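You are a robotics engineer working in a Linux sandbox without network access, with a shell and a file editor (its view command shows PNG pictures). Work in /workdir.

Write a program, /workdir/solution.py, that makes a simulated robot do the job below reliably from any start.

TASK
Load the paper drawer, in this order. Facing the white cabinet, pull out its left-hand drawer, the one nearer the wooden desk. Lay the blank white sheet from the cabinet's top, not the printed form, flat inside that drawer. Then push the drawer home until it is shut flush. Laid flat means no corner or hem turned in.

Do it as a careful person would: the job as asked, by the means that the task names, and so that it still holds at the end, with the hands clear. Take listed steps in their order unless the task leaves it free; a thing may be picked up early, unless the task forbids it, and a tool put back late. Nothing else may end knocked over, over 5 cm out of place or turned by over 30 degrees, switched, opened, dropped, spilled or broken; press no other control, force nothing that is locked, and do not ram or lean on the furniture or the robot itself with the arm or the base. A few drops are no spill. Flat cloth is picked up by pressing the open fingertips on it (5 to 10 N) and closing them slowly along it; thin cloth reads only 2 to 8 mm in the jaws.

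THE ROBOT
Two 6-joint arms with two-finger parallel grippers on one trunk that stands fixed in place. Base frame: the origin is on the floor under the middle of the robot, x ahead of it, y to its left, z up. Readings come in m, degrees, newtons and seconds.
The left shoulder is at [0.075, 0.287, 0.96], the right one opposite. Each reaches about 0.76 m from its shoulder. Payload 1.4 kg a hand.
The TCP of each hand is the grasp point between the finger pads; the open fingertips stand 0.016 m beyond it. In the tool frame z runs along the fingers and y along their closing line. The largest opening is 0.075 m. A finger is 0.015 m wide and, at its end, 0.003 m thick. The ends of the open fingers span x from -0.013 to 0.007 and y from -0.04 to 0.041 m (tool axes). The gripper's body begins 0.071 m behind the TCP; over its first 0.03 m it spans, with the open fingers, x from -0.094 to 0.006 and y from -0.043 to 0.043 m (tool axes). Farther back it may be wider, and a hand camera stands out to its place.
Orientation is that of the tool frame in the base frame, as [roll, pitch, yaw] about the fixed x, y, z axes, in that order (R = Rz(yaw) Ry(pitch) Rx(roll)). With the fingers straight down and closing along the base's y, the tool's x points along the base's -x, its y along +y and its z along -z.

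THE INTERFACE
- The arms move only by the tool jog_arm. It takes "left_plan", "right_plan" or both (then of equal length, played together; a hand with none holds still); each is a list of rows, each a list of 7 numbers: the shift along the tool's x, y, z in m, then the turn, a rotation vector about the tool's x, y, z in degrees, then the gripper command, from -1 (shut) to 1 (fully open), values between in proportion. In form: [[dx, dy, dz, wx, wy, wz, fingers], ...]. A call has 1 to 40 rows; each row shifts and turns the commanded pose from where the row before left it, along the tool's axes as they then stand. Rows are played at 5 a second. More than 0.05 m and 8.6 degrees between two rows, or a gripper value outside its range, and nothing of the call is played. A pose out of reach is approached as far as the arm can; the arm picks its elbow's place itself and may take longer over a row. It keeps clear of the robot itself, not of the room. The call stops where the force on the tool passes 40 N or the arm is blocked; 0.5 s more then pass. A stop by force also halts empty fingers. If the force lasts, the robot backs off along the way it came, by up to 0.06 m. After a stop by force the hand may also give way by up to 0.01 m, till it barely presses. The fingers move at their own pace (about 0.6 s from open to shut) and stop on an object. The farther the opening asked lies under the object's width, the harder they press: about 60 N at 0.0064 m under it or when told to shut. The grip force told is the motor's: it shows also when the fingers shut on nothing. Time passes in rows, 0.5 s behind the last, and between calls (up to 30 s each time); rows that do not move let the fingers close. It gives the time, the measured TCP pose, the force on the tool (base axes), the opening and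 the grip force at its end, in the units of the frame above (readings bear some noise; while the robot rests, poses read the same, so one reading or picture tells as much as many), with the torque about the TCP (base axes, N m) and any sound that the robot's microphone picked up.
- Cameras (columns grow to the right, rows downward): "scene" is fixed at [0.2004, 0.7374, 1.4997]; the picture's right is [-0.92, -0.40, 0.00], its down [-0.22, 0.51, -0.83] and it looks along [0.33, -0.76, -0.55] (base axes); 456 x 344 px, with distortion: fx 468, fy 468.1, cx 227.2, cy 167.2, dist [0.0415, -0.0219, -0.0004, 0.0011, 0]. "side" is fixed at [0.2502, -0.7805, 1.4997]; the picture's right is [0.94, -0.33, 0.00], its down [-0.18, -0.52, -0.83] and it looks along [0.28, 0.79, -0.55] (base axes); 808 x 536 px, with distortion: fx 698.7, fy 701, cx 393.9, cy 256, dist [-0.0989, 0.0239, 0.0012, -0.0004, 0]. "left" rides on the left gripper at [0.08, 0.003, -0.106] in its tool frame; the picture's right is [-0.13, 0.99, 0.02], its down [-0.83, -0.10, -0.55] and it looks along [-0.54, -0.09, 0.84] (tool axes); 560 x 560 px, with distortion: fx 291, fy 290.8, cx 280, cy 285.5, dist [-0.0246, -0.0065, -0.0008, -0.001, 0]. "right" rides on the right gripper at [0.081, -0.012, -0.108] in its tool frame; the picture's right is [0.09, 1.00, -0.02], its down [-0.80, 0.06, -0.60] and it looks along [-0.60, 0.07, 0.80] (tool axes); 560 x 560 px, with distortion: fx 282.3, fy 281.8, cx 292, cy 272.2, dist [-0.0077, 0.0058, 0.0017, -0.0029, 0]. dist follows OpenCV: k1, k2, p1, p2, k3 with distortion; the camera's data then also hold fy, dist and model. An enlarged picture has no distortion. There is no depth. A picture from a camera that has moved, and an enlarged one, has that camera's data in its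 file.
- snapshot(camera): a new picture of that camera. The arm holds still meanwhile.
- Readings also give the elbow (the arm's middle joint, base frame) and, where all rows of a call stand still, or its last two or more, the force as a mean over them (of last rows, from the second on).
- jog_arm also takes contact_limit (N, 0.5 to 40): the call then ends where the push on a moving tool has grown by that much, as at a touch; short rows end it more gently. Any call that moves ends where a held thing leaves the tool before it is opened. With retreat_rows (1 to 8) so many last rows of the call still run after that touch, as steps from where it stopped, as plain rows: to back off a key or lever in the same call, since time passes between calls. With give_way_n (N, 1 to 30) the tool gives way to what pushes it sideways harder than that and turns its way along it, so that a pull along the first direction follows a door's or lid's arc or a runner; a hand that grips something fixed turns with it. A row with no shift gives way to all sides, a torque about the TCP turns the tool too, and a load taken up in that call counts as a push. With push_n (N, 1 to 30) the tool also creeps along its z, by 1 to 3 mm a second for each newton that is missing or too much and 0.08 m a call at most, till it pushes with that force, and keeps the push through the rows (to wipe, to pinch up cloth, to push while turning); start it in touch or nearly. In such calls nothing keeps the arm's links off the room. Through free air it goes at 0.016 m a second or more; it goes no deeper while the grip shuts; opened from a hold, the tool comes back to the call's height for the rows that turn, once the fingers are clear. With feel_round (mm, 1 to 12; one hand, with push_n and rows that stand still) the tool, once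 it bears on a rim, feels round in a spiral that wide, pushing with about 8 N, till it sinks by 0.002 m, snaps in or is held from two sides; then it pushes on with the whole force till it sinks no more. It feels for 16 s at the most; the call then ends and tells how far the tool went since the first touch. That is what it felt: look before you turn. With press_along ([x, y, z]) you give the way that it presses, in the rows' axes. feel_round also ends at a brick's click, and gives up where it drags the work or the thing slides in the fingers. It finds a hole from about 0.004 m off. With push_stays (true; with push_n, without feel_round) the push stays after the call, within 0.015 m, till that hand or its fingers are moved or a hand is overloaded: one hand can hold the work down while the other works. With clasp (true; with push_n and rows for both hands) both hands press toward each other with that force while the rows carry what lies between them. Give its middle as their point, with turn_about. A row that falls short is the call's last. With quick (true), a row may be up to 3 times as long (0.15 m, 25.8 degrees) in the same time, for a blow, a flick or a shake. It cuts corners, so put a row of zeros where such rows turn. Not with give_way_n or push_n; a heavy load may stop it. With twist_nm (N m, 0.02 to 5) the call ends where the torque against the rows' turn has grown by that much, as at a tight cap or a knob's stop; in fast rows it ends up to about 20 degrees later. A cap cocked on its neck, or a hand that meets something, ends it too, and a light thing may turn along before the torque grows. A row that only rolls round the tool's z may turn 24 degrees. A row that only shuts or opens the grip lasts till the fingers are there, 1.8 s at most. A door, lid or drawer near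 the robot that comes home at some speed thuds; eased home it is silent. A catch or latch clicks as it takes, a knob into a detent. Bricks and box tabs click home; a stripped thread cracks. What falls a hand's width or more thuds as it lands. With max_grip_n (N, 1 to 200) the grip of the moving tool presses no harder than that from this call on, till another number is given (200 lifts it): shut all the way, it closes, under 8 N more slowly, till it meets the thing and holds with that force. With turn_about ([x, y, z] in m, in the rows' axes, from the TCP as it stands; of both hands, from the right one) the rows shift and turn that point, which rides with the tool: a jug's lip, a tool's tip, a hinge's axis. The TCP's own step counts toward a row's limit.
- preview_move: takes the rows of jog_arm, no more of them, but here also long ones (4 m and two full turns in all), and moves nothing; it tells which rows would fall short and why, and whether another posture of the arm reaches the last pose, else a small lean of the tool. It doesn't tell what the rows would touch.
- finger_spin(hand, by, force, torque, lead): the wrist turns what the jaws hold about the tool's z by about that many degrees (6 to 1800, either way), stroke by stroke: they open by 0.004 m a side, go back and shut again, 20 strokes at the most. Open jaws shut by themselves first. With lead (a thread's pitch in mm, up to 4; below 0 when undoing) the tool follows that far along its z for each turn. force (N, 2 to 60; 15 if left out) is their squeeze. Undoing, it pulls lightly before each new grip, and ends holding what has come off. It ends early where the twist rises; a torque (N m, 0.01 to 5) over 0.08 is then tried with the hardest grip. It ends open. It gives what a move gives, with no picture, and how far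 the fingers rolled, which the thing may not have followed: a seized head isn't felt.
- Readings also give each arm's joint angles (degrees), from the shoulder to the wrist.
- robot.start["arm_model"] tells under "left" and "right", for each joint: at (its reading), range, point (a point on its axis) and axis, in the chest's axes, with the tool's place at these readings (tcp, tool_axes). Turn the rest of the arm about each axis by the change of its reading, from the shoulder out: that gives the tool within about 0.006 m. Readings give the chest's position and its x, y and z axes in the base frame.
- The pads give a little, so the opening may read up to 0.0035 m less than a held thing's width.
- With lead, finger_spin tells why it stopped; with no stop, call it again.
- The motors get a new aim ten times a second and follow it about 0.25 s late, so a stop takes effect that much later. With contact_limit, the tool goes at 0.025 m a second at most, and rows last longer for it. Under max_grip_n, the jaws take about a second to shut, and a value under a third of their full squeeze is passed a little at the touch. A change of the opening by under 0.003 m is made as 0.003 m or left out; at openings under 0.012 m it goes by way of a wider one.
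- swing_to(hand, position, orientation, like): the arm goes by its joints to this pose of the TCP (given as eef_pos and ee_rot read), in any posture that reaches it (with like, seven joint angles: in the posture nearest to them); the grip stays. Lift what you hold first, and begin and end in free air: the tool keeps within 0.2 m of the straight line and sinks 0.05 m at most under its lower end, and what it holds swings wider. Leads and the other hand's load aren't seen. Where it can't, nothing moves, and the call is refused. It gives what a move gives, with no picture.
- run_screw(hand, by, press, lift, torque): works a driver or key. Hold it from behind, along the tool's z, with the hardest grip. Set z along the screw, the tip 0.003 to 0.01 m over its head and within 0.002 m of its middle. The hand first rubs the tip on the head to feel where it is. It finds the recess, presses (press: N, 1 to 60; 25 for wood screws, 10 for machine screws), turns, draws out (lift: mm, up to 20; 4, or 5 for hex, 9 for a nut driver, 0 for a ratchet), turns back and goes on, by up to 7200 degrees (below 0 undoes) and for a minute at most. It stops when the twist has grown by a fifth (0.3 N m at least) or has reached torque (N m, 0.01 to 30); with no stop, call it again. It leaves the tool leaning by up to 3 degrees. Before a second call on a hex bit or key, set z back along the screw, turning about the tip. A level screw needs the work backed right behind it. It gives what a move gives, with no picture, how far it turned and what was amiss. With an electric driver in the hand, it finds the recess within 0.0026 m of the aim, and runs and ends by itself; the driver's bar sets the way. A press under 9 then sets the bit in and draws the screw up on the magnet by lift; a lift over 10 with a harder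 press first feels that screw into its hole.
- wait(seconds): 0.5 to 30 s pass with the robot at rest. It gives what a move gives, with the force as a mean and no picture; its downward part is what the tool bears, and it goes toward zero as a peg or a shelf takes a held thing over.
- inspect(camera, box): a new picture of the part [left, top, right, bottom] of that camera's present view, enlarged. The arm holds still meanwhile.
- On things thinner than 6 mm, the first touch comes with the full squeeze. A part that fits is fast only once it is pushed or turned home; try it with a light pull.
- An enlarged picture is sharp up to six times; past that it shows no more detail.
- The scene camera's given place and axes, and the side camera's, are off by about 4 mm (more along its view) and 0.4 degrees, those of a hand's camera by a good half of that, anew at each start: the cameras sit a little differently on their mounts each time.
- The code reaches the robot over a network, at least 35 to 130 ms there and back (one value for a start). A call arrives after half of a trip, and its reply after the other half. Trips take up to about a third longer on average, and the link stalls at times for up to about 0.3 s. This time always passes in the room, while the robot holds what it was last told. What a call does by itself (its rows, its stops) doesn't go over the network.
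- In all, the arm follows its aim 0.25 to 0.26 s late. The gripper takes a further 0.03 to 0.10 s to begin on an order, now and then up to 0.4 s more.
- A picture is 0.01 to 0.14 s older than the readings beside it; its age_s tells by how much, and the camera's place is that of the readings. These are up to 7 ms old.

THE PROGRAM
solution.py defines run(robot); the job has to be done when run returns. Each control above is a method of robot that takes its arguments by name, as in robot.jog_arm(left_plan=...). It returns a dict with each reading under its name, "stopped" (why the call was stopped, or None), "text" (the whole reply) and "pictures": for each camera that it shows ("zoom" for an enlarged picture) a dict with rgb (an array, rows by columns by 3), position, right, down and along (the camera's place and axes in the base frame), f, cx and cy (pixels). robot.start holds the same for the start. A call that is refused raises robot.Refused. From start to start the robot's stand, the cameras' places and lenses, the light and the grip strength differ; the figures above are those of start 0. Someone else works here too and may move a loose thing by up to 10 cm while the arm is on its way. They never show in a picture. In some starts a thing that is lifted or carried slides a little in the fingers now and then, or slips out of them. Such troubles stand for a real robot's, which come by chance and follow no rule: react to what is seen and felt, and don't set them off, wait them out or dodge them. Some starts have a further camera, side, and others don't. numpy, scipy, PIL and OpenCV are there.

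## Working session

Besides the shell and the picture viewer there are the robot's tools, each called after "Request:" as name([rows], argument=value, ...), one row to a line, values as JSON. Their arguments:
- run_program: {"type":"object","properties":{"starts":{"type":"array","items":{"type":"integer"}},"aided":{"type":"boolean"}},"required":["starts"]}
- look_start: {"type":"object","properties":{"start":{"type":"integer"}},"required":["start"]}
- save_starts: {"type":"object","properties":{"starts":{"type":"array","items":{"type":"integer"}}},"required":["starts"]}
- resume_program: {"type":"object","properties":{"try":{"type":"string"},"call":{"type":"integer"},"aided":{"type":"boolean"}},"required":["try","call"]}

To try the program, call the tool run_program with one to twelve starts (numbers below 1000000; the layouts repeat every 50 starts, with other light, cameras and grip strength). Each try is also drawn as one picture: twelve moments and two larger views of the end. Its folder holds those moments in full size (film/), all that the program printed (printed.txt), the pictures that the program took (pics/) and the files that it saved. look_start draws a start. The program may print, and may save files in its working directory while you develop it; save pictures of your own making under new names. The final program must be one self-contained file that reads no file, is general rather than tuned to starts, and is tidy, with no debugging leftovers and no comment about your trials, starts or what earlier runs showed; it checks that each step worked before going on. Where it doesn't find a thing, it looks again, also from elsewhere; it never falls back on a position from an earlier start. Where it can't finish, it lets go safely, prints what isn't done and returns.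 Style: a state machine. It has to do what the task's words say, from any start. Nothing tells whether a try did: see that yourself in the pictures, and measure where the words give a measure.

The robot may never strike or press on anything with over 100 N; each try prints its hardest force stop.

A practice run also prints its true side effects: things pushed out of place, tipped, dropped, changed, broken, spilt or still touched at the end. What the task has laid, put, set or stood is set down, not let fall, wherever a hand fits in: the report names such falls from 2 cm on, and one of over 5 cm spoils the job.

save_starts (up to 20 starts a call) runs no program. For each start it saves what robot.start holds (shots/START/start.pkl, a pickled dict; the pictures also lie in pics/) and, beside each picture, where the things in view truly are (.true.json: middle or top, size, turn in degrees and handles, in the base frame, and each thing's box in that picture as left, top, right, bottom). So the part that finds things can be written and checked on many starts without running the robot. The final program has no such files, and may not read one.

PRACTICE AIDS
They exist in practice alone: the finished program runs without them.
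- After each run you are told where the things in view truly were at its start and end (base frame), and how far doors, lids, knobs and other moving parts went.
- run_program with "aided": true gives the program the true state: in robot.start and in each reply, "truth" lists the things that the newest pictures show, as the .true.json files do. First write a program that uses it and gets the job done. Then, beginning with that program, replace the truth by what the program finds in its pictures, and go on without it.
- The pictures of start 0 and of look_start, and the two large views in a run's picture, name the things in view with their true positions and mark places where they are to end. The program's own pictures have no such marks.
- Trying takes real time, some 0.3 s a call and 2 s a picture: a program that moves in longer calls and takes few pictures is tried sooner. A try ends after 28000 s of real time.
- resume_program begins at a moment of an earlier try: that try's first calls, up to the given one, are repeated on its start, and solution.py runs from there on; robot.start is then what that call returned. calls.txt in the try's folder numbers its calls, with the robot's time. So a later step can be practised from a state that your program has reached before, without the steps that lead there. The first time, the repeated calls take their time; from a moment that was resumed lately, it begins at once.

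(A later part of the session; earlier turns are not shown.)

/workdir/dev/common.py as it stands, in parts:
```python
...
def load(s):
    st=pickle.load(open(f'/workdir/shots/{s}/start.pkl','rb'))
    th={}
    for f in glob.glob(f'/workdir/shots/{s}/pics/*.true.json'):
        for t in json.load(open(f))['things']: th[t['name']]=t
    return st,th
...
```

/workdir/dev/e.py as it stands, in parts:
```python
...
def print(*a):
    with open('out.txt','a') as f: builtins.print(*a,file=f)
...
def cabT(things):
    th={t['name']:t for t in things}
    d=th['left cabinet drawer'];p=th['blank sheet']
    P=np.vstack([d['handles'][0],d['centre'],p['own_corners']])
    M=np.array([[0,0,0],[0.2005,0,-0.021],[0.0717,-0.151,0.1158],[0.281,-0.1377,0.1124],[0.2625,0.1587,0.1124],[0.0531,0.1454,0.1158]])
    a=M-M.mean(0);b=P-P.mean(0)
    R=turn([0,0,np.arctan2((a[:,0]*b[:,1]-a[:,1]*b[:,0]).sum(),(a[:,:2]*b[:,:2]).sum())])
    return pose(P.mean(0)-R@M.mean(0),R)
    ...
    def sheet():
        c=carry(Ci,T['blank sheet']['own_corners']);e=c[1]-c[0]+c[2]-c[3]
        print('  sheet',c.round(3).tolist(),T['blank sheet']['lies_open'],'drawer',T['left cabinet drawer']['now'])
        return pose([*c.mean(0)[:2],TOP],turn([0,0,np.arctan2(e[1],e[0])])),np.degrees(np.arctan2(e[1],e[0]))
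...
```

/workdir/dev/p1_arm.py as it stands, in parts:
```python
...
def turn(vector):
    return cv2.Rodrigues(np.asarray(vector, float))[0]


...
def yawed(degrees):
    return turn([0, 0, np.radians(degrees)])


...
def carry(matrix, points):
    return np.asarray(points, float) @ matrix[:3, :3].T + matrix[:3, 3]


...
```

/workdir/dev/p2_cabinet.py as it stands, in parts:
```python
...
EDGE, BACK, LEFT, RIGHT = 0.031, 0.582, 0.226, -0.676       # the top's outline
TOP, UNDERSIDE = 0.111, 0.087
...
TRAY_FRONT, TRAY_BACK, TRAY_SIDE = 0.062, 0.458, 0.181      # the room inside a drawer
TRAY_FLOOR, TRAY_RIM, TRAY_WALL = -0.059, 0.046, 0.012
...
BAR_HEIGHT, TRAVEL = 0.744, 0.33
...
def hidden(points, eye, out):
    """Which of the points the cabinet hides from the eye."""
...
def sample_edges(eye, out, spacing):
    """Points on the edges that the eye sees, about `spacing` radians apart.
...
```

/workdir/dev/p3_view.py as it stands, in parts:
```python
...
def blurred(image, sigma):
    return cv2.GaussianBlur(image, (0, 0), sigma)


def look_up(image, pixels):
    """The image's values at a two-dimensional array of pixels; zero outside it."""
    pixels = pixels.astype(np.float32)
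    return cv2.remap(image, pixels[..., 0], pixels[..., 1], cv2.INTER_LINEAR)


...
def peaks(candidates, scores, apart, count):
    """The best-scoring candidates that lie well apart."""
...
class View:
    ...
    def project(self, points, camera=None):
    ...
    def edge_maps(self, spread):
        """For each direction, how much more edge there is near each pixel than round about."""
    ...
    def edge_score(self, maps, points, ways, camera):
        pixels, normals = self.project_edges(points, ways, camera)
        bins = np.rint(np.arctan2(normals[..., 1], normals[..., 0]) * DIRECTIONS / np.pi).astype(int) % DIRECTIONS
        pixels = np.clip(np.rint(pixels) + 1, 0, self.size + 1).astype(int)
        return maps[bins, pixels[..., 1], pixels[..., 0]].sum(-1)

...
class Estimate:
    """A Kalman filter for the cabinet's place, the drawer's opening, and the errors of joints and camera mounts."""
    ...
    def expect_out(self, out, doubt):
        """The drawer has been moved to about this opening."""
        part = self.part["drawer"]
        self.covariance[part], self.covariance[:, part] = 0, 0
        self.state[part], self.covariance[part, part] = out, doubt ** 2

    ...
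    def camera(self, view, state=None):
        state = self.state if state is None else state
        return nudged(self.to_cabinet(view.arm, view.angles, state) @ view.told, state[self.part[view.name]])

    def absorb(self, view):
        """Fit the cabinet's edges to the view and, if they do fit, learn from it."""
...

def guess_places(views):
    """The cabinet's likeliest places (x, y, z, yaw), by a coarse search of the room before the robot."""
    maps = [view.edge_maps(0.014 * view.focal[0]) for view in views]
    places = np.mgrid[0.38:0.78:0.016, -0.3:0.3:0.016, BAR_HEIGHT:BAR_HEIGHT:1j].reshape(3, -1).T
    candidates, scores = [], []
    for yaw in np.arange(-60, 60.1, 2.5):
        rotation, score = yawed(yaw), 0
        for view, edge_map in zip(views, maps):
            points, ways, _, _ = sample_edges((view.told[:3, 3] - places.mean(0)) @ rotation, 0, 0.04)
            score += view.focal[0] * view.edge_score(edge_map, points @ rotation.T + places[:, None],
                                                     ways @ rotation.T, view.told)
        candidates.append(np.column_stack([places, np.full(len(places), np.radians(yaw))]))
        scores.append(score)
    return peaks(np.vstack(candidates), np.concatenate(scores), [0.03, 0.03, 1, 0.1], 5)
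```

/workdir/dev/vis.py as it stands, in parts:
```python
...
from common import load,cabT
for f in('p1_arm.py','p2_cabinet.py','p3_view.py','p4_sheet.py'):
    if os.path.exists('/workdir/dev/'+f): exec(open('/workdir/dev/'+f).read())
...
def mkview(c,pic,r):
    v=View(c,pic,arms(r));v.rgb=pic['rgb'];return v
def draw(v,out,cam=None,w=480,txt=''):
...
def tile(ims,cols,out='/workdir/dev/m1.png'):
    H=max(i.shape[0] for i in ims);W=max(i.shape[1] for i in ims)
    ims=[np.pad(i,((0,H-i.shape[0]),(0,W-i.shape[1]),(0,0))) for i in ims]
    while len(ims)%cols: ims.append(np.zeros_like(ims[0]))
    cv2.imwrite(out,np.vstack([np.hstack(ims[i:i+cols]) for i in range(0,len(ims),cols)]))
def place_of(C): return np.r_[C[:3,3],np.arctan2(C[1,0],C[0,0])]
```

```bash
cd /workdir/dev; python3 - <<'E'
s=open('p3_view.py').read()
s=s[:s.index('def guess_places')]+'''def guess_places(views):
    """The cabinet's likeliest places (x, y, z, yaw), by a coarse search of the room before the robot."""
    grid = np.mgrid[0.38:0.78:0.016, -0.3:0.3:0.016, BAR_HEIGHT:BAR_HEIGHT:1j, -1.05:1.06:0.05].T
    grid, total = grid.reshape(len(grid), -1, 4), 0
    for view in views:
        maps, scores = view.edge_maps((0.035 if view.arm else 0.015) * view.focal[0]), []
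        for places in grid:
            rotation = turn([0, 0, places[0, 3]])
            points, ways, _, _ = sample_edges((view.told[:3, 3] - places[:, :3].mean(0)) @ rotation, 0, 0.04)
            scores.append(view.edge_score(maps, points @ rotation.T + places[:, None, :3], ways @ rotation.T,
                                          view.told))
        total = total + np.concatenate(scores) / (np.std(scores) + 1e-9)
    return peaks(grid.reshape(-1, 4), total, [0.05, 0.05, 1, 0.15], 4)


def locate_cabinet(views):
    """An estimate that the views confirm, or None."""
    def tried(place):
        estimate = Estimate(place)
        for view in views:
            estimate.absorb(view)
        return np.mean([view.support for view in views]), estimate

    _, best = max((tried(place) for place in guess_places(views)), key=lambda trial: trial[0])
    support, estimate = tried(best.state[best.part["cabinet"]])
    return estimate if support > 0.66 else None
'''
open('p3_view.py','w').write(s)
E
cat > prep.py <<'E'
# cache fitted views for sheet finder development
from vis import *
for d in sys.argv[1:]:
    C,log=pickle.load(open(f'/workdir/runs/{d}/log.pkl','rb'));tp=place_of(C);t=time.time()
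    views=[mkview(c,pic,r) for lab,c,pic,r,T in log if lab=='survey']
    E=locate_cabinet(views);print(d,[round(float(v.support),2) for v in views],((E.state[:4]-tp)*[1e3,1e3,1e3,57]).round(1),'%.0fs'%(time.time()-t));last=0;keep={}
    for lab,c,pic,r,T in log:
        if lab in('start','survey','hang','low','pinch','grip'): continue
        out=T['left cabinet drawer']['now']
        if abs(out-last)>.005: E.expect_out(out+(0.005 if out>.1 else 0),0.006)
        last=out;v=mkview(c,pic,r);E.absorb(v);print(' %s/%s %.2f %.0f'%(lab,c[:2],v.support,(E.out-out)*1000),end='')
        keep.setdefault(lab.rstrip('z'),[]).append((c,pic,r,v.camera,E.out,carry(np.linalg.inv(C),T['blank sheet']['own_corners'])))
    print();pickle.dump(keep,open(f'/workdir/dev/cache/{d}.pkl','wb'))
E
mkdir -p cache; export OMP_NUM_THREADS=1; python3 prep.py 013_start1 013_start17 014_start13 014_start2 014_start31 > a.txt & python3 prep.py 014_start32 014_start44 014_start6 014_start7 014_start9 > b.txt; wait; cat a.txt b.txt
cat > t12.py <<'E'
from vis import *
ims=[]
for d in sys.argv[2:]:
    K=pickle.load(open(f'cache/{d}.pkl','rb'))[sys.argv[1]]
    for c,pic,r,cam,out,S in K[-3:]:
        v=mkview(c,pic,r);v.camera=cam
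        z,u0=(TRAY_FLOOR,-out) if sys.argv[1]=='laid' else (TOP+.001,-0.08)
        G=np.mgrid[u0+.48:u0:-0.0015,0.24:-0.24:-0.0015];P=np.dstack([G[0],G[1],np.full(G[0].shape,z)])
        px=v.project(P);I=look_up(v.colour,px);m=look_up(v.clear,px)>.99
        ref=np.median(I[100:220,100:220].reshape(-1,3),0);L=(I-ref).mean(2);ch=blurred((I-ref)@np.float32([-1,0,1]),1.5)
        ims+=[np.dstack([((L*500+170)*m).clip(0,255)]*3).astype(np.uint8),np.dstack([((ch*2000+170)*m).clip(0,255)]*3).astype(np.uint8)]
tile(ims,6)
E
python3 t12.py sheet 013_start1 014_start7 014_start13 014_start9 014_start31
```

```text
013_start1 [0.89, 0.92, 0.53, 0.71] [ 0.7 -2.2 -1.7 -0.2] 15s
 high/le 0.88 0 near/le 0.84 1 drawer/le 0.86 3 sheet/le 0.90 3 sheet/sc 0.74 4 sheet/si 0.73 3 hover/le 0.73 3 over/le 0.59 3 over/sc 0.63 3 over/si 0.62 3 front/le 0.49 3 laid/le 0.88 3 laid/sc 0.73 3 laid/si 0.68 3 shut/le 0.89 0
013_start17 [0.89, 0.83, 0.7, 0.8] [ 2.5 -2.2 -2.8 -0.1] 14s
 high/le 0.82 0 near/le 0.78 0 drawer/le 0.78 0 sheet/le 0.75 0 sheet/sc 0.79 0 sheet/si 0.81 -0 hover/le 0.79 -0 over/le 0.53 -0 over/sc 0.70 0 over/si 0.67 -0 front/le 0.38 -0 laid/le 0.75 0 laid/sc 0.75 0 laid/si 0.78 -0
014_start13 [0.91, 0.78, 0.72, 0.81] [ 2.   1.4 -2.   0.1] 14s
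 high/le 0.82 0 near/le 0.80 0 drawer/le 0.88 -1 sheet/le 0.74 -1 sheetz/le 0.89 -1 sheet/sc 0.79 -0 sheet/si 0.88 0 hover/le 0.92 0 over/le 0.62 0 overz/le 0.68 0 over/sc 0.76 0 over/si 0.67 0 front/le 0.38 0 laid/le 0.88 0 laid/sc 0.75 0 laid/si 0.82 0 shut/le 0.83 1
014_start2 [0.93, 0.64, 0.85, 0.7] [ 2.1 -1.2 -0.6  0.1] 12s
 high/le 0.71 0 near/le 0.72 0 drawer/le 0.74 -1 sheet/le 0.74 -1 sheetz/le 0.89 -1 sheet/sc 0.89 -2 sheet/si 0.86 -1 hover/le 0.83 -1 over/le 0.63 -1 overz/le 0.65 -1 over/sc 0.70 -1 over/si 0.66 -1 front/le 0.38 -1 laid/le 0.86 -1 laid/sc 0.83 -1 laid/si 0.77 -0 shut/le 0.73 1
014_start31 [0.95, 0.88, 0.84, 0.72] [ 3.  -1.8  0.1 -0.1] 15s
 high/le 0.83 -0 near/le 0.83 -0 drawer/le 0.85 -2 sheet/le 0.87 -2 sheetz/le 0.94 -2 sheet/sc 0.76 -1 sheet/si 0.86 -1 hover/le 0.83 -1 over/le 0.72 -1 overz/le 0.73 -1 over/sc 0.74 -1 over/si 0.76 -1 front/le 0.38 -1 laid/le 0.86 -1 laid/sc 0.69 -1 laid/si 0.78 -1 shut/le 0.85 1
014_start32 [0.87, 0.97, 0.78, 0.9] [ 3.9 -1.9 -3.8  0.1] 16s
 high/le 0.88 0 near/le 0.78 0 drawer/le 0.89 -1 sheet/ri 0.92 -1 sheetz/ri 0.93 -1 sheet/sc 0.83 -1 sheet/si 0.86 0 hover/ri 0.88 0 over/le 0.67 0 overz/le 0.61 0 over/sc 0.72 0 over/si 0.66 1 front/le 0.37 1 laid/le 0.87 0 laid/sc 0.76 0 laid/si 0.81 0
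014_start44 [0.81, 0.88, 0.68, 0.78] [-0.9 -0.2 -1.6  0.1] 13s
 high/le 0.88 1 near/le 0.87 -0 drawer/le 0.88 -1 sheet/le 0.86 -1 sheetz/le 0.91 -1 sheet/sc 0.78 -0 sheet/si 0.83 0 hover/le 0.86 0 over/le 0.71 0 overz/le 0.71 0 over/sc 0.69 1 over/si 0.74 1 front/le 0.40 1 laid/le 0.83 1 laid/sc 0.72 1 laid/si 0.78 1
014_start6 [0.94, 0.8, 0.81, 0.86] [-3.5 -2.  -2.7 -0.1] 14s
 high/le 0.81 -0 near/le 0.79 -1 drawer/le 0.82 3 sheet/le 0.77 3 sheetz/le 0.85 3 sheet/sc 0.85 2 sheet/si 0.79 2 hover/le 0.82 2 over/le 0.66 2 overz/le 0.68 2 over/sc 0.71 2 over/si 0.61 2 front/le 0.36 2 laid/le 0.82 2 laid/sc 0.82 2 laid/si 0.77 2
014_start7 [0.94, 0.9, 0.77, 0.81] [-5.3 -0.9 -0.4 -0.4] 14s
 high/le 0.88 0 near/le 0.87 -0 drawer/le 0.96 -1 sheet/le 0.90 -1 sheetz/le 0.93 -1 sheet/sc 0.75 -1 sheet/si 0.76 -1 hover/le 0.87 -1 over/le 0.76 -1 overz/le 0.76 -1 over/sc 0.62 -1 over/si 0.61 -1 front/le 0.42 -1 laid/le 0.96 -1 laid/sc 0.75 -1 laid/si 0.77 -1 shut/le 0.90 1
014_start9 [0.78, 0.92, 0.73, 0.96] [ 3.4 -5.  -2.1  0. ] 13s
 high/le 0.79 0 near/le 0.81 -0 drawer/le 0.92 -2 sheet/ri 0.85 -1 sheetz/ri 0.90 -1 sheet/sc 0.85 -1 sheet/si 0.93 -1 hover/ri 0.79 -1 over/le 0.71 -0 overz/le 0.63 -0 over/sc 0.77 -0 over/si 0.68 0 front/le 0.42 0 laid/le 0.92 -0 laid/sc 0.84 -0 laid/si 0.83 0
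```

View /workdir/dev/m1.png

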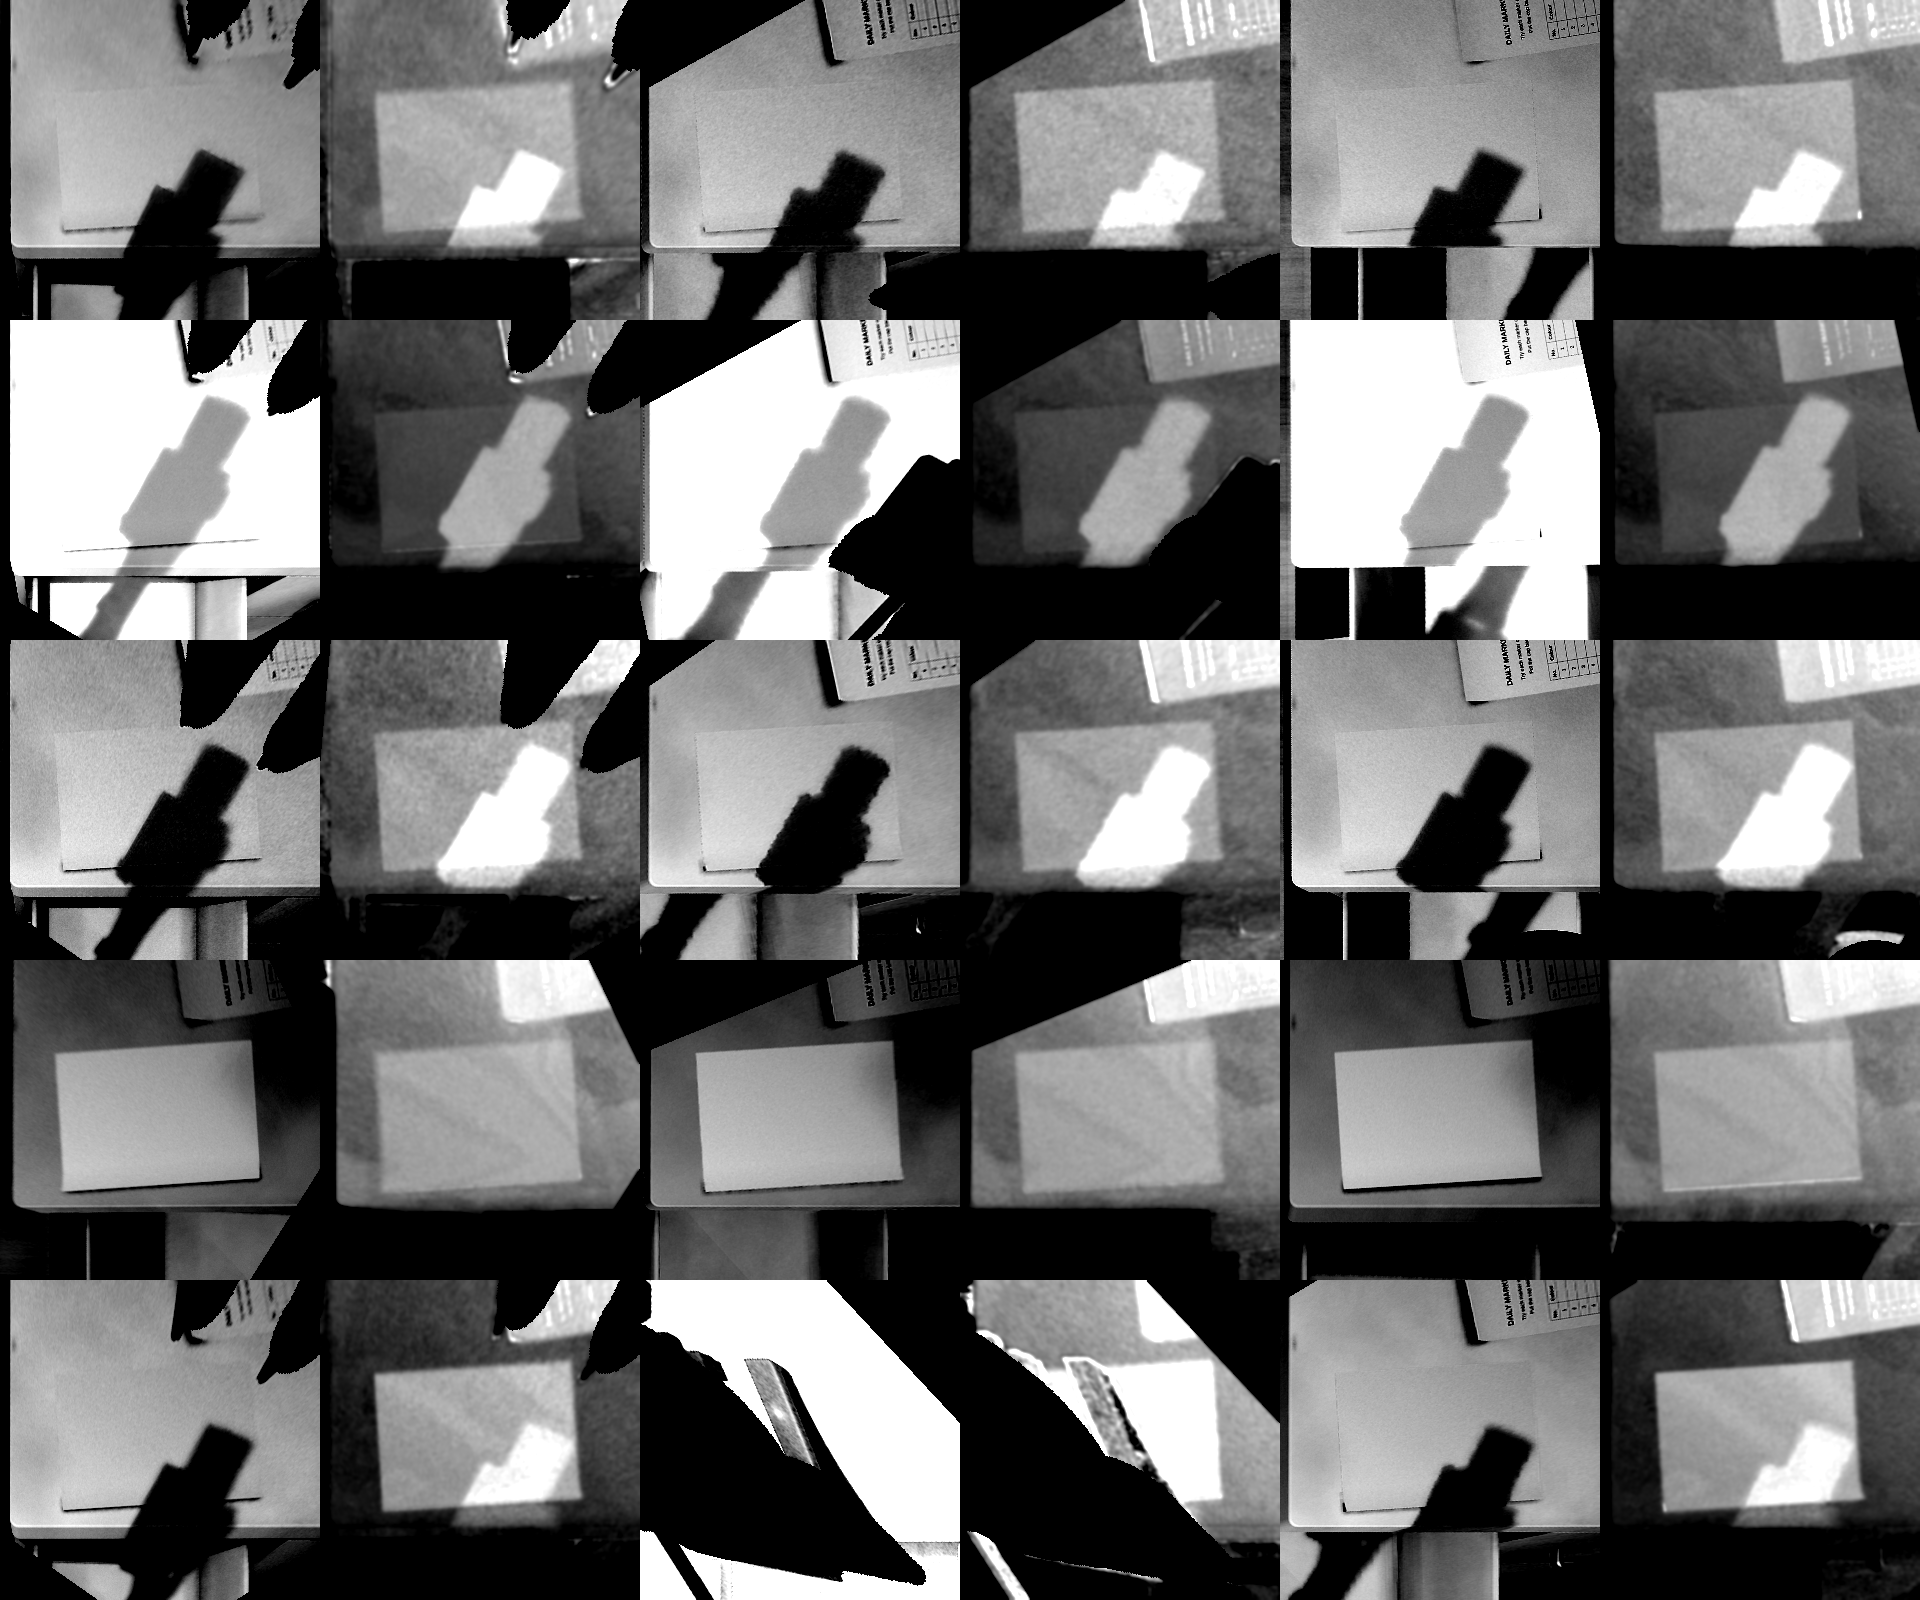

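```bash
cd /workdir/dev; cat > p4_sheet.py <<'E'


# ---------------------------------------------------------------------------
# Finding the blank sheet
# ---------------------------------------------------------------------------

SHEET_DEPTH, SHEET_WIDTH = 0.210, 0.297
CELL = 0.002                # side of a pixel in a plan of the top or of the drawer's floor
PLAN_CELLS = 400
TINTS = np.float32([[1, 1, 1], [-3, 0, 3], [1.5, -3, 1.5]]).T / 3       # brightness, blueness, pinkness


class Sheet(NamedTuple):
    centre: np.ndarray
    yaw: float
    score: float

    def at(self, x, y=0.0, z=0.0):
        """A point given in the sheet's own axes."""
        return self.centre + yawed(self.yaw) @ [x, y, z]

    def corners(self):
        return np.array([self.at(x * SHEET_DEPTH / 2, y * SHEET_WIDTH / 2) for x in (-1, 1) for y in (-1, 1)])


def plan_features(views, centre, out):
    """A plan of the level round `centre`, merged from the views.

    Its layers: the steps of three tints along x, the same along y, print, and whether the cell is in sight.
    """
    ticks = (np.arange(PLAN_CELLS) - PLAN_CELLS // 2) * CELL
    points = centre + np.dstack(np.meshgrid(ticks, ticks, 0.0))
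    total = np.zeros((PLAN_CELLS, PLAN_CELLS, 8), np.float32)
    for view in views:
        pixels = view.project(points)
        seen = (look_up(view.clear, pixels) > 0.99) & ~hidden(points, view.camera[:3, 3], out)
        seen = cv2.erode(seen.astype(np.uint8), np.ones((7, 7), np.uint8)) > 0
        if seen.sum() < 1000:
            continue
        tints = look_up(blurred(view.colour, 0.7), pixels) @ TINTS
        detail = blurred(tints, 1.3) - blurred(tints, 4)
        steps = np.stack([np.gradient(detail, axis=1), np.gradient(detail, axis=0)], 2)
        size = np.linalg.norm(steps, axis=2, keepdims=True)
        steps /= np.hypot(size, 1.5 * np.median(size[seen], 0) + 1e-6)
        ink = cv2.morphologyEx(tints[..., 0].copy(), cv2.MORPH_BLACKHAT, np.ones((7, 7), np.uint8)) > 0.06
        total += np.dstack([steps[:, :, 0], steps[:, :, 1], ink, seen]) * seen[..., None]
    return total / np.maximum(total[..., 7:], 1)


def side_evidence(steps, seen, window):
    """How much each stretch of the plan looks like a sheet's edge: for a sheet beyond it, and before it."""
    mean, unseen = cv2.blur(steps, window), 1 - cv2.blur(seen, window)
    return [np.linalg.norm(np.maximum(sign * mean, -0.6 * sign * mean), axis=2) + 0.3 * unseen for sign in (1, -1)]


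def find_sheet(views, centre, out):
    """The likeliest blank sheet that lies flat on the level round `centre`."""
    features = plan_features(views, np.array(centre), out)
    deep, wide, middle = round(SHEET_DEPTH / CELL / 2), round(SHEET_WIDTH / CELL / 2), PLAN_CELLS // 2
    sheets = []
    for yaw in np.arange(-42, 42.1, 1.2):
        warp = cv2.getRotationMatrix2D((middle, middle), yaw, 1)
        plan = np.dstack([cv2.warpAffine(half, warp, (PLAN_CELLS, PLAN_CELLS)) for half in np.dsplit(features, 2)])
        cos, sin = yawed(yaw)[:2, 0].tolist()
        near, far = side_evidence(cos * plan[..., :3] + sin * plan[..., 3:6], plan[..., 7], (1, 2 * wide - 3))
        right, left = side_evidence(cos * plan[..., 3:6] - sin * plan[..., :3], plan[..., 7], (2 * deep - 3, 1))
        outline = np.roll(near, deep, 1) * np.roll(far, -deep, 1) * np.roll(right, wide, 0) * np.roll(left, -wide, 0)
        ink, seen = cv2.blur(plan[..., 6:], (2 * deep - 11, 2 * wide - 11)).transpose(2, 0, 1)
        score = np.abs(outline) ** 0.25 * (seen > 0.5) * (ink < 0.04 * seen)
        row, column = np.unravel_index(np.argmax(score), score.shape)
        place = centre + yawed(yaw) @ [(column - middle) * CELL, (row - middle) * CELL, 0]
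        sheets.append(Sheet(place, yaw, score[row, column]))
    return max(sheets, key=lambda sheet: sheet.score)
E
sed -i '1i from typing import NamedTuple\n' p1_arm.py
cat > t13.py <<'E'
from vis import *
for f in sorted(glob.glob('cache/*.pkl')):
    K=pickle.load(open(f,'rb'))
    for lab in sys.argv[1:]:
        V=[]
        for c,pic,r,cam,out,S in K[lab]:
            v=mkview(c,pic,r);v.camera=cam;V.append(v)
        e=S[1]-S[0]+S[2]-S[3];ty=np.degrees(np.arctan2(e[1],e[0]));o=[]
        for sub in ([V[:1],V[-3:-1],V[-3:]] if len(V)>1 else [V]):
            t=time.time();s=find_sheet(sub,[0.2-out,0,TRAY_FLOOR+.001] if lab=='laid' else [0.25,-0.05,TOP+.002],out)
            o.append('%.2f %4.0f %4.0f %4.1f'%(s.score,*((s.centre-S.mean(0))[:2]*1000),s.yaw-ty))
        print(f[-11:-4],lab,' | '.join(o),'%.1fs'%(time.time()-t))
E
export OMP_NUM_THREADS=1; python3 t13.py sheet over > a.txt & python3 t13.py laid hover drawer > b.txt; wait; sort -k2,2 -s a.txt b.txt
```

```text
_start1 drawer 0.79   -3    3 -0.0 1.7s
start17 drawer 1.43    1    9 -0.1 1.7s
start13 drawer 0.93   -0   -1  0.0 1.6s
_start2 drawer 0.62   -1    3  0.0 1.7s
start31 drawer 0.85   -3    3  0.1 1.6s
start32 drawer 0.88   -1    3  0.1 1.6s
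start44 drawer 1.19   -1    1 -0.1 1.7s
_start6 drawer 0.78   -1    1 -0.0 1.6s
_start7 drawer 1.14   -1   -1  0.1 1.6s
_start9 drawer 0.87   -1    3 -0.0 1.7s
_start1 hover 0.59   -1    1 -0.0 1.7s
start17 hover 0.67   -1   -3  1.1 1.7s
start13 hover 0.60   -1   -5  1.2 1.6s
_start2 hover 0.49  281 -283  7.2 1.7s
start31 hover 0.61   -1    1  0.1 1.7s
start32 hover 0.75   -6   70 -1.1 1.6s
start44 hover 0.58   -2    1  1.1 1.7s
_start6 hover 0.62   -2   -3  1.2 1.6s
_start7 hover 0.67  278 -282  4.9 1.7s
_start9 hover 0.80   -5   71 -1.2 1.6s
_start1 laid 0.92   -1   -7 -0.3 | 0.97   -1   -3 -0.3 | 1.20   -2   -1 -0.3 2.0s
start17 laid 1.23   -2    8 -0.0 | 1.16   -2    6 -0.0 | 0.99   -2    6 -0.0 2.0s
start13 laid 1.13   -2   -1  0.5 | 1.23   -2   -1  0.5 | 1.21   -0   -1  0.5 2.0s
_start2 laid 0.91   -2    2 -0.8 | 1.05   -2    2 -0.8 | 1.08   -2    0  0.4 2.0s
start31 laid 0.92   -3    2  0.3 | 1.27   -0   -0  0.3 | 1.31   -0   -0  0.3 1.9s
start32 laid 0.96   -3   -1  0.3 | 0.96   -3   -1  0.3 | 0.97   -3   -1  0.3 1.9s
start44 laid 1.12   -2   -1  0.2 | 1.23   -2   -1  0.2 | 1.25   -2   -1  0.2 1.9s
_start6 laid 1.03   -2   -3 -0.4 | 1.19   -2   -1 -0.4 | 1.31   -2   -1 -0.4 1.9s
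_start7 laid 1.34   -2   -1  0.5 | 1.36   -0   -1  0.5 | 1.34   -2   -1  0.5 1.9s
_start9 laid 1.18   -2    1 -0.6 | 1.20   -2    1 -0.6 | 1.22    0    1 -0.6 1.9s
_start1 over 0.86    1    2 -0.3 | 1.16   -1    0 -0.3 | 1.14   -1    0 -0.3 1.9s
start17 over 1.08   -1    5 -0.1 | 1.50   -0    3 -0.1 | 1.44   -0    3 -0.1 1.9s
start13 over 1.18   -2    0  0.7 | 1.33   -1    2 -0.5 | 1.34   -1   -0 -0.5 2.0s
_start2 over 0.82   -1   -0 -0.7 | 1.02   -1   -0 -0.7 | 1.04   -1   -0 -0.7 2.0s
start31 over 1.34   -1    1  0.2 | 1.36   -1    1  0.2 | 1.36   -1    1  0.2 1.9s
start32 over 1.21   -3   -0  0.7 | 1.50   -1    0  0.7 | 1.47   -1    0  0.7 2.0s
start44 over 1.23   -1    3  0.2 | 1.32   -1    1  0.2 | 1.32   -1    1  0.2 1.9s
_start6 over 1.12   -2   -0 -0.5 | 1.35   -1   -2  0.7 | 1.41    0   -0 -0.5 2.0s
_start7 over 1.37   -2    1  0.4 | 1.35    0    1  0.4 | 1.32    0    1  0.4 1.9s
_start9 over 1.13   -2    0  0.5 | 1.50   -2    0  0.5 | 1.47   -0    1  0.5 2.0s
_start1 sheet 1.01   -1    1 -0.0 | 0.99   -1    1 -0.0 | 1.02   -1    1 -0.0 1.9s
start17 sheet 1.32   -1    1 -0.1 | 1.46   -1    1 -0.1 | 1.50   -1    1 -0.1 2.0s
start13 sheet 0.90   -0    1  0.0 | 1.31   -0    1  0.0 | 1.34   -0    1  0.0 1.9s
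_start2 sheet 0.80 -267   12 -3.6 | 0.85   -1    1  0.0 | 0.87   -1    1  0.0 1.9s
start31 sheet 1.22   -1    1  0.1 | 1.28   -1    1  0.1 | 1.34   -1    1  0.1 2.0s
start32 sheet 1.46   -1   -1  0.1 | 1.52   -1    1  0.1 | 1.49   -1    1  0.1 2.0s
start44 sheet 0.99   -1    1 -0.1 | 1.31   -1    1 -0.1 | 1.35   -1    1 -0.1 1.9s
_start6 sheet 0.81   -1    1 -0.0 | 1.33   -1   -1 -0.0 | 1.42   -1   -1 -0.0 1.9s
_start7 sheet 1.16   -1    1  0.1 | 1.24   -1    1  0.1 | 1.20   -1    1  0.1 2.0s
_start9 sheet 1.25   -1   -3 -0.0 | 1.41   -1   -1 -0.0 | 1.39   -1    1 -0.0 2.0s
```

```bash
cd /workdir/dev; python3 - <<'E'
s=open('p4_sheet.py').read()
s=s[:s.index('def find_sheet')]+'''def find_sheet(views, low, high, out):
    """The likeliest blank sheet that lies flat with its middle between these two corners of a level."""
    centre, middle = np.add(low, high) / 2, PLAN_CELLS // 2
    ticks = (np.arange(PLAN_CELLS) - middle) * CELL
    grid = np.dstack(np.meshgrid(ticks, ticks, 0.0))
    features = plan_features(views, centre + grid, out)
    deep, wide = round(SHEET_DEPTH / CELL / 2), round(SHEET_WIDTH / CELL / 2)
    sheets = []
    for yaw in np.arange(-42, 42.1, 1.2):
        warp = cv2.getRotationMatrix2D((middle, middle), yaw, 1)
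        plan = np.dstack([cv2.warpAffine(half, warp, (PLAN_CELLS, PLAN_CELLS)) for half in np.dsplit(features, 2)])
        cos, sin = yawed(yaw)[:2, 0].tolist()
        near, far = side_evidence(cos * plan[..., :3] + sin * plan[..., 3:6], plan[..., 7], (1, 2 * wide - 3))
        right, left = side_evidence(cos * plan[..., 3:6] - sin * plan[..., :3], plan[..., 7], (2 * deep - 3, 1))
        outline = np.roll(near, deep, 1) * np.roll(far, -deep, 1) * np.roll(right, wide, 0) * np.roll(left, -wide, 0)
        ink, seen = cv2.blur(plan[..., 6:], (2 * deep - 11, 2 * wide - 11)).transpose(2, 0, 1)
        places = centre + grid @ yawed(yaw).T
        allowed = np.all((places >= low) & (places <= high), axis=2) & (seen > 0.5) & (ink < 0.04 * seen)
        score = allowed * np.abs(outline) ** 0.25
        best = np.unravel_index(np.argmax(score), score.shape)
        sheets.append(Sheet(places[best].copy(), yaw, score[best]))
    return max(sheets, key=lambda sheet: sheet.score)


def sheet_on_top(views, out):
    return find_sheet(views, [EDGE, -0.33, TOP + 0.002], [BACK - 0.1, LEFT - 0.05, TOP + 0.002], out)


def sheet_in_drawer(views, out):
    play, front = TRAY_SIDE - SHEET_WIDTH / 2 + 0.005, TRAY_FRONT - out + SHEET_DEPTH / 2 - 0.01
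    return find_sheet(views, [front, -play, TRAY_FLOOR + 0.001], [front + 0.15, play, TRAY_FLOOR + 0.001], out)
'''
s=s.replace('''def plan_features(views, centre, out):
    """A plan of the level round `centre`, merged from the views.''','''def plan_features(views, points, out):
    """A plan of a level grid of points, merged from the views.''').replace('''    ticks = (np.arange(PLAN_CELLS) - PLAN_CELLS // 2) * CELL
    points = centre + np.dstack(np.meshgrid(ticks, ticks, 0.0))
''','')
open('p4_sheet.py','w').write(s)
E
cat > t13.py <<'E'
from vis import *
for f in sorted(glob.glob('cache/*.pkl')):
    K=pickle.load(open(f,'rb'));o=[]
    for lab,fn in (('laid',sheet_on_top),('sheet',sheet_in_drawer),('drawer',sheet_in_drawer)):
        V=[]
        for c,pic,r,cam,out,S in K[lab]:
            v=mkview(c,pic,r);v.camera=cam;V.append(v)
        o.append(lab+' '+' '.join('%.2f'%fn(sub,out).score for sub in ([V[:1],V[-3:-1],V[-3:]] if len(V)>1 else [V])))
    print(f[-11:-4],'absent:',' | '.join(o))
E
cat > t14.py <<'E'
from vis import *
o=[]
for d in sorted(glob.glob('/workdir/shots/*'),key=lambda d:int(d.split('/')[-1])):
    s=int(d.split('/')[-1]);st,th=load(s);R,p,yaw=cabT(th);tp=np.r_[p,yaw]
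    views=[mkview(c,st['pictures'][c],st) for c in('side','scene')];E=Estimate(tp)
    for v in views: E.absorb(v)
    sh=sheet_on_top(views,0);e=np.linalg.norm(sh.centre[:2]-[.167,.004])
    o.append('%d:%.2f%s'%(s,sh.score,'' if e<.006 else '(ERR %.0f)'%(e*1000)))
print(' '.join(o))
E
export OMP_NUM_THREADS=1; python3 t13.py > a.txt & python3 t14.py > b.txt; wait; cat a.txt b.txt
```

```text
_start1 absent: laid 0.43 0.45 0.43 | sheet 0.51 0.40 0.37 | drawer 0.43
start17 absent: laid 0.38 0.42 0.39 | sheet 0.40 0.39 0.39 | drawer 0.41
start13 absent: laid 0.40 0.42 0.41 | sheet 0.42 0.41 0.45 | drawer 0.48
_start2 absent: laid 0.40 0.40 0.39 | sheet 0.45 0.44 0.41 | drawer 0.46
start31 absent: laid 0.41 0.41 0.41 | sheet 0.44 0.47 0.41 | drawer 0.43
start32 absent: laid 0.48 0.48 0.48 | sheet 0.59 0.52 0.52 | drawer 0.43
start44 absent: laid 0.45 0.46 0.46 | sheet 0.50 0.43 0.46 | drawer 0.45
_start6 absent: laid 0.38 0.50 0.39 | sheet 0.36 0.41 0.40 | drawer 0.42
_start7 absent: laid 0.46 0.46 0.48 | sheet 0.42 0.43 0.51 | drawer 0.55
_start9 absent: laid 0.49 0.49 0.49 | sheet 0.53 0.45 0.58 | drawer 0.41
0:0.89 1:0.84 2:0.88 3:1.21 4:1.38 5:1.22 6:1.40 7:1.16 8:0.94 9:1.33 10:1.35 11:1.23 12:1.21 13:1.23 14:0.67 15:1.02 16:1.07 17:1.52 18:1.31 19:0.58(ERR 30) 20:1.34 21:1.10 22:1.41 23:1.31 24:1.29 25:1.10 26:1.05 27:1.50 28:0.83 29:1.32 30:1.11 31:1.20 32:1.40 33:1.36 34:1.33 35:1.13 36:1.17 37:0.86 38:0.83(ERR 316) 39:1.01 40:1.15 41:1.30 42:1.37 43:1.30 44:1.23 45:1.12 46:1.26 47:1.37 48:1.56 49:1.16 56:1.38 58:1.11 59:1.10 66:1.20 82:0.87 106:0.95 108:1.17 109:1.07 116:1.11 132:1.25
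```

```bash
cd /workdir/dev; cat > t15.py <<'E'
from vis import *
ims=[]
for s in map(int,sys.argv[1:]):
    st,th=load(s);R,p,yaw=cabT(th);tp=np.r_[p,yaw]
    views=[mkview(c,st['pictures'][c],st) for c in('side','scene')];E=Estimate(tp)
    for v in views: E.absorb(v)
    sh=sheet_on_top(views,0);print(s,sh)
    for v in views:
        G=np.mgrid[.6:-.04:-0.002,0.24:-0.4:-0.002];P=np.dstack([G[0],G[1],np.full(G[0].shape,TOP)])
        px=v.project(P);I=look_up(v.colour,px);m=look_up(v.clear,px)>.99
        ref=np.median(I[m],0);L=(I-ref).mean(2);ch=blurred((I-ref)@np.float32([-1,0,1]),1.5);pk=blurred((I-ref)@np.float32([.5,-1,.5]),1.5)
        ims+=[np.dstack([((x+150)*m).clip(0,255)]*3).astype(np.uint8) for x in(L*700,ch*3000,pk*6000)]
tile(ims,6)
E
python3 t15.py 14 19 38 2
```

```text
14 Sheet(centre=array([0.167, 0.004, 0.113]), yaw=np.float64(3.600000000000108), score=np.float32(0.6703478))
19 Sheet(centre=array([0.196, 0.001, 0.113]), yaw=np.float64(8.40000000000012), score=np.float32(0.58147943))
38 Sheet(centre=array([ 0.43 , -0.171,  0.113]), yaw=np.float64(8.40000000000012), score=np.float32(0.82552093))
2 Sheet(centre=array([0.167, 0.004, 0.113]), yaw=np.float64(3.600000000000108), score=np.float32(0.88463986))
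```

View /workdir/dev/m1.png

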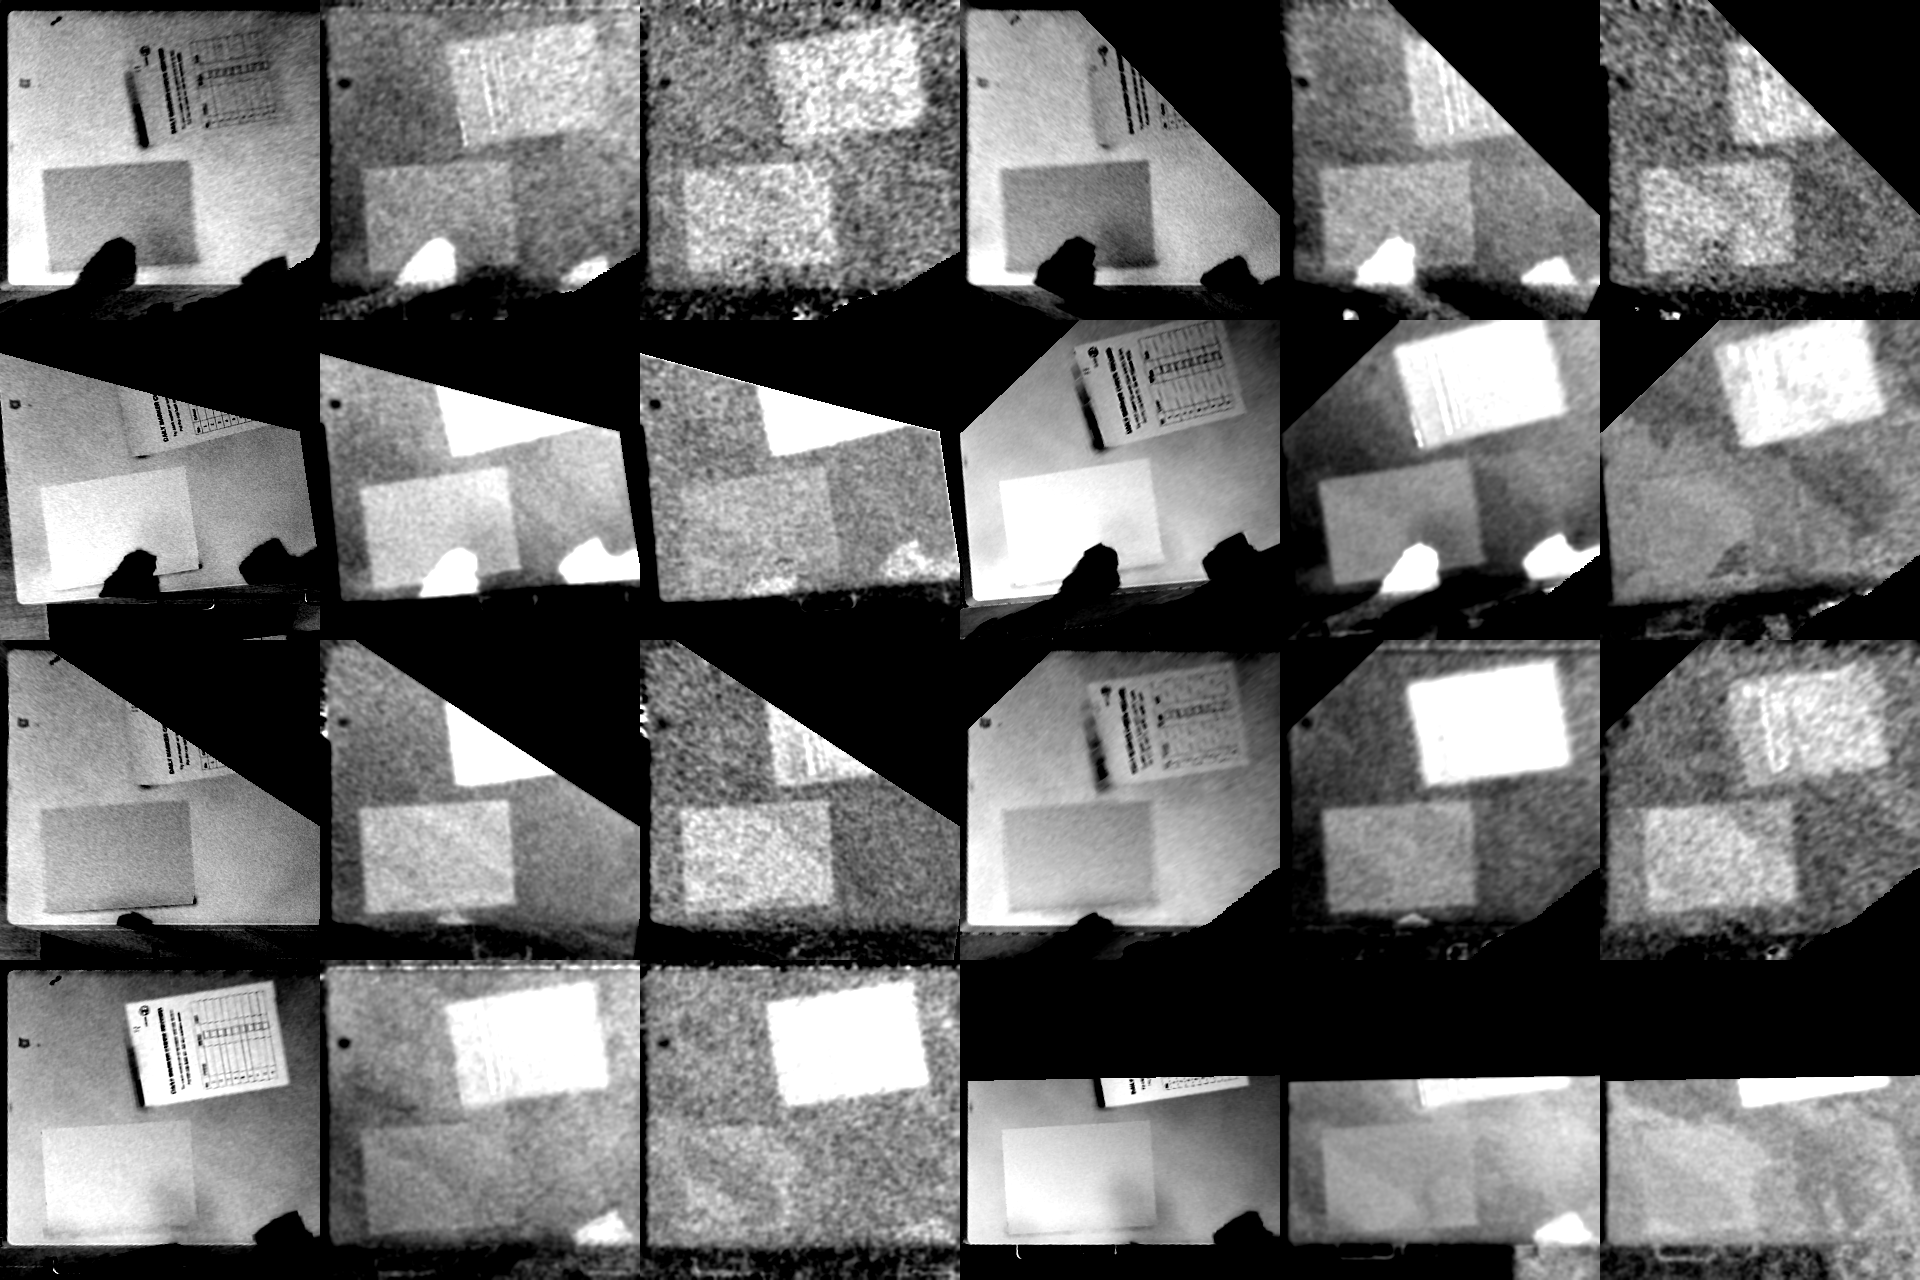

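```bash
cd /workdir/dev; cat > t16.py <<'E'
from vis import *
def ink(v,c,yaw):
    G=np.mgrid[-.09:.09:0.002,-.135:.135:0.002];P=np.dstack([G[0],G[1],0*G[0]])@yawed(yaw).T+c
    px=v.project(P);L=look_up(blurred(v.colour,.7),px).mean(2);m=cv2.erode((look_up(v.clear,px)>.99).astype(np.uint8),np.ones((7,7),np.uint8))>0
    if m.mean()<.5: return None
    b=cv2.morphologyEx(blurred(L,1),cv2.MORPH_BLACKHAT,np.ones((9,9),np.uint8))
    return [(b[m]>t).mean() for t in(.02,.03,.04,.06)]
A,B=[],[]
for d in sorted(glob.glob('/workdir/shots/*'),key=lambda d:int(d.split('/')[-1])):
    s=int(d.split('/')[-1]);st,th=load(s);R,p,yaw=cabT(th);tp=np.r_[p,yaw]
    for c in('side','scene'):
        v=mkview(c,st['pictures'][c],st);v.camera=Estimate(tp).camera(v)
        A.append(ink(v,[.167,.004,TOP],3.6));B.append(ink(v,[.43,-.171,TOP],8.4))
for X in(A,B): X=np.array([x for x in X if x]);print(len(X));print(np.percentile(X,[0,5,50,95,100],axis=0))
A,B=[],[]
for f in sorted(glob.glob('cache/*.pkl')):
    K=pickle.load(open(f,'rb'))
    for lab in('sheet','over','laid'):
        for c,pic,r,cam,out,S in K[lab]:
            v=mkview(c,pic,r);v.camera=cam;e=S[1]-S[0]+S[2]-S[3];A.append(ink(v,S.mean(0),np.degrees(np.arctan2(e[1],e[0]))));B.append(ink(v,[.43,-.171,TOP],8.4))
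for X in(A,B): X=np.array([x for x in X if x]);print(len(X));print(np.percentile(X,[0,5,50,95,100],axis=0))
E
python3 t16.py
```

```text
120
[[0.    0.    0.    0.   ]
 [0.    0.    0.    0.   ]
 [0.001 0.    0.    0.   ]
 [0.027 0.013 0.01  0.006]
 [0.089 0.072 0.062 0.05 ]]
88
[[0.141 0.091 0.066 0.037]
 [0.146 0.101 0.076 0.049]
 [0.253 0.176 0.141 0.098]
 [0.379 0.274 0.215 0.156]
 [0.415 0.307 0.239 0.199]]
105
[[0.    0.    0.    0.   ]
 [0.    0.    0.    0.   ]
 [0.021 0.014 0.011 0.007]
 [0.106 0.082 0.073 0.052]
 [0.188 0.172 0.161 0.147]]
36
[[0.131 0.096 0.074 0.049]
 [0.145 0.104 0.079 0.05 ]
 [0.345 0.228 0.168 0.116]
 [0.407 0.335 0.271 0.186]
 [0.408 0.337 0.281 0.222]]
```

```bash
cd /workdir/dev; sed -i 's/return \[(b\[m\]>t).mean() for t in(.02,.03,.04,.06)\]/return [cv2.dilate(((b>t)\&m).astype(np.uint8),np.ones((15,15),np.uint8))[m].mean() for t in(.02,.025,.03,.04)]/' t16.py; python3 t16.py; cat > t17.py <<'E'
from vis import *
ims=[]
for f in sorted(glob.glob('cache/*.pkl')):
    K=pickle.load(open(f,'rb'))
    for lab in('sheet','laid'):
        for c,pic,r,cam,out,S in K[lab][-2:-1]:
            v=mkview(c,pic,r);v.camera=cam;ims.append(draw(v,out,w=380,txt=f[-11:-4]+lab)[:300])
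tile(ims,5)
E
python3 t17.py
```

```text
120
[[0.    0.    0.    0.   ]
 [0.    0.    0.    0.   ]
 [0.029 0.003 0.    0.   ]
 [0.341 0.112 0.096 0.079]
 [0.536 0.326 0.288 0.275]]
88
[[0.617 0.545 0.467 0.397]
 [0.724 0.618 0.544 0.414]
 [0.888 0.838 0.783 0.684]
 [0.939 0.928 0.918 0.856]
 [0.983 0.967 0.937 0.892]]
105
[[0.    0.    0.    0.   ]
 [0.    0.    0.    0.   ]
 [0.178 0.151 0.14  0.115]
 [0.488 0.408 0.375 0.325]
 [0.571 0.53  0.523 0.514]]
36
[[0.647 0.514 0.446 0.417]
 [0.686 0.597 0.523 0.436]
 [0.912 0.906 0.891 0.792]
 [0.945 0.938 0.913 0.887]
 [0.946 0.944 0.938 0.904]]
```

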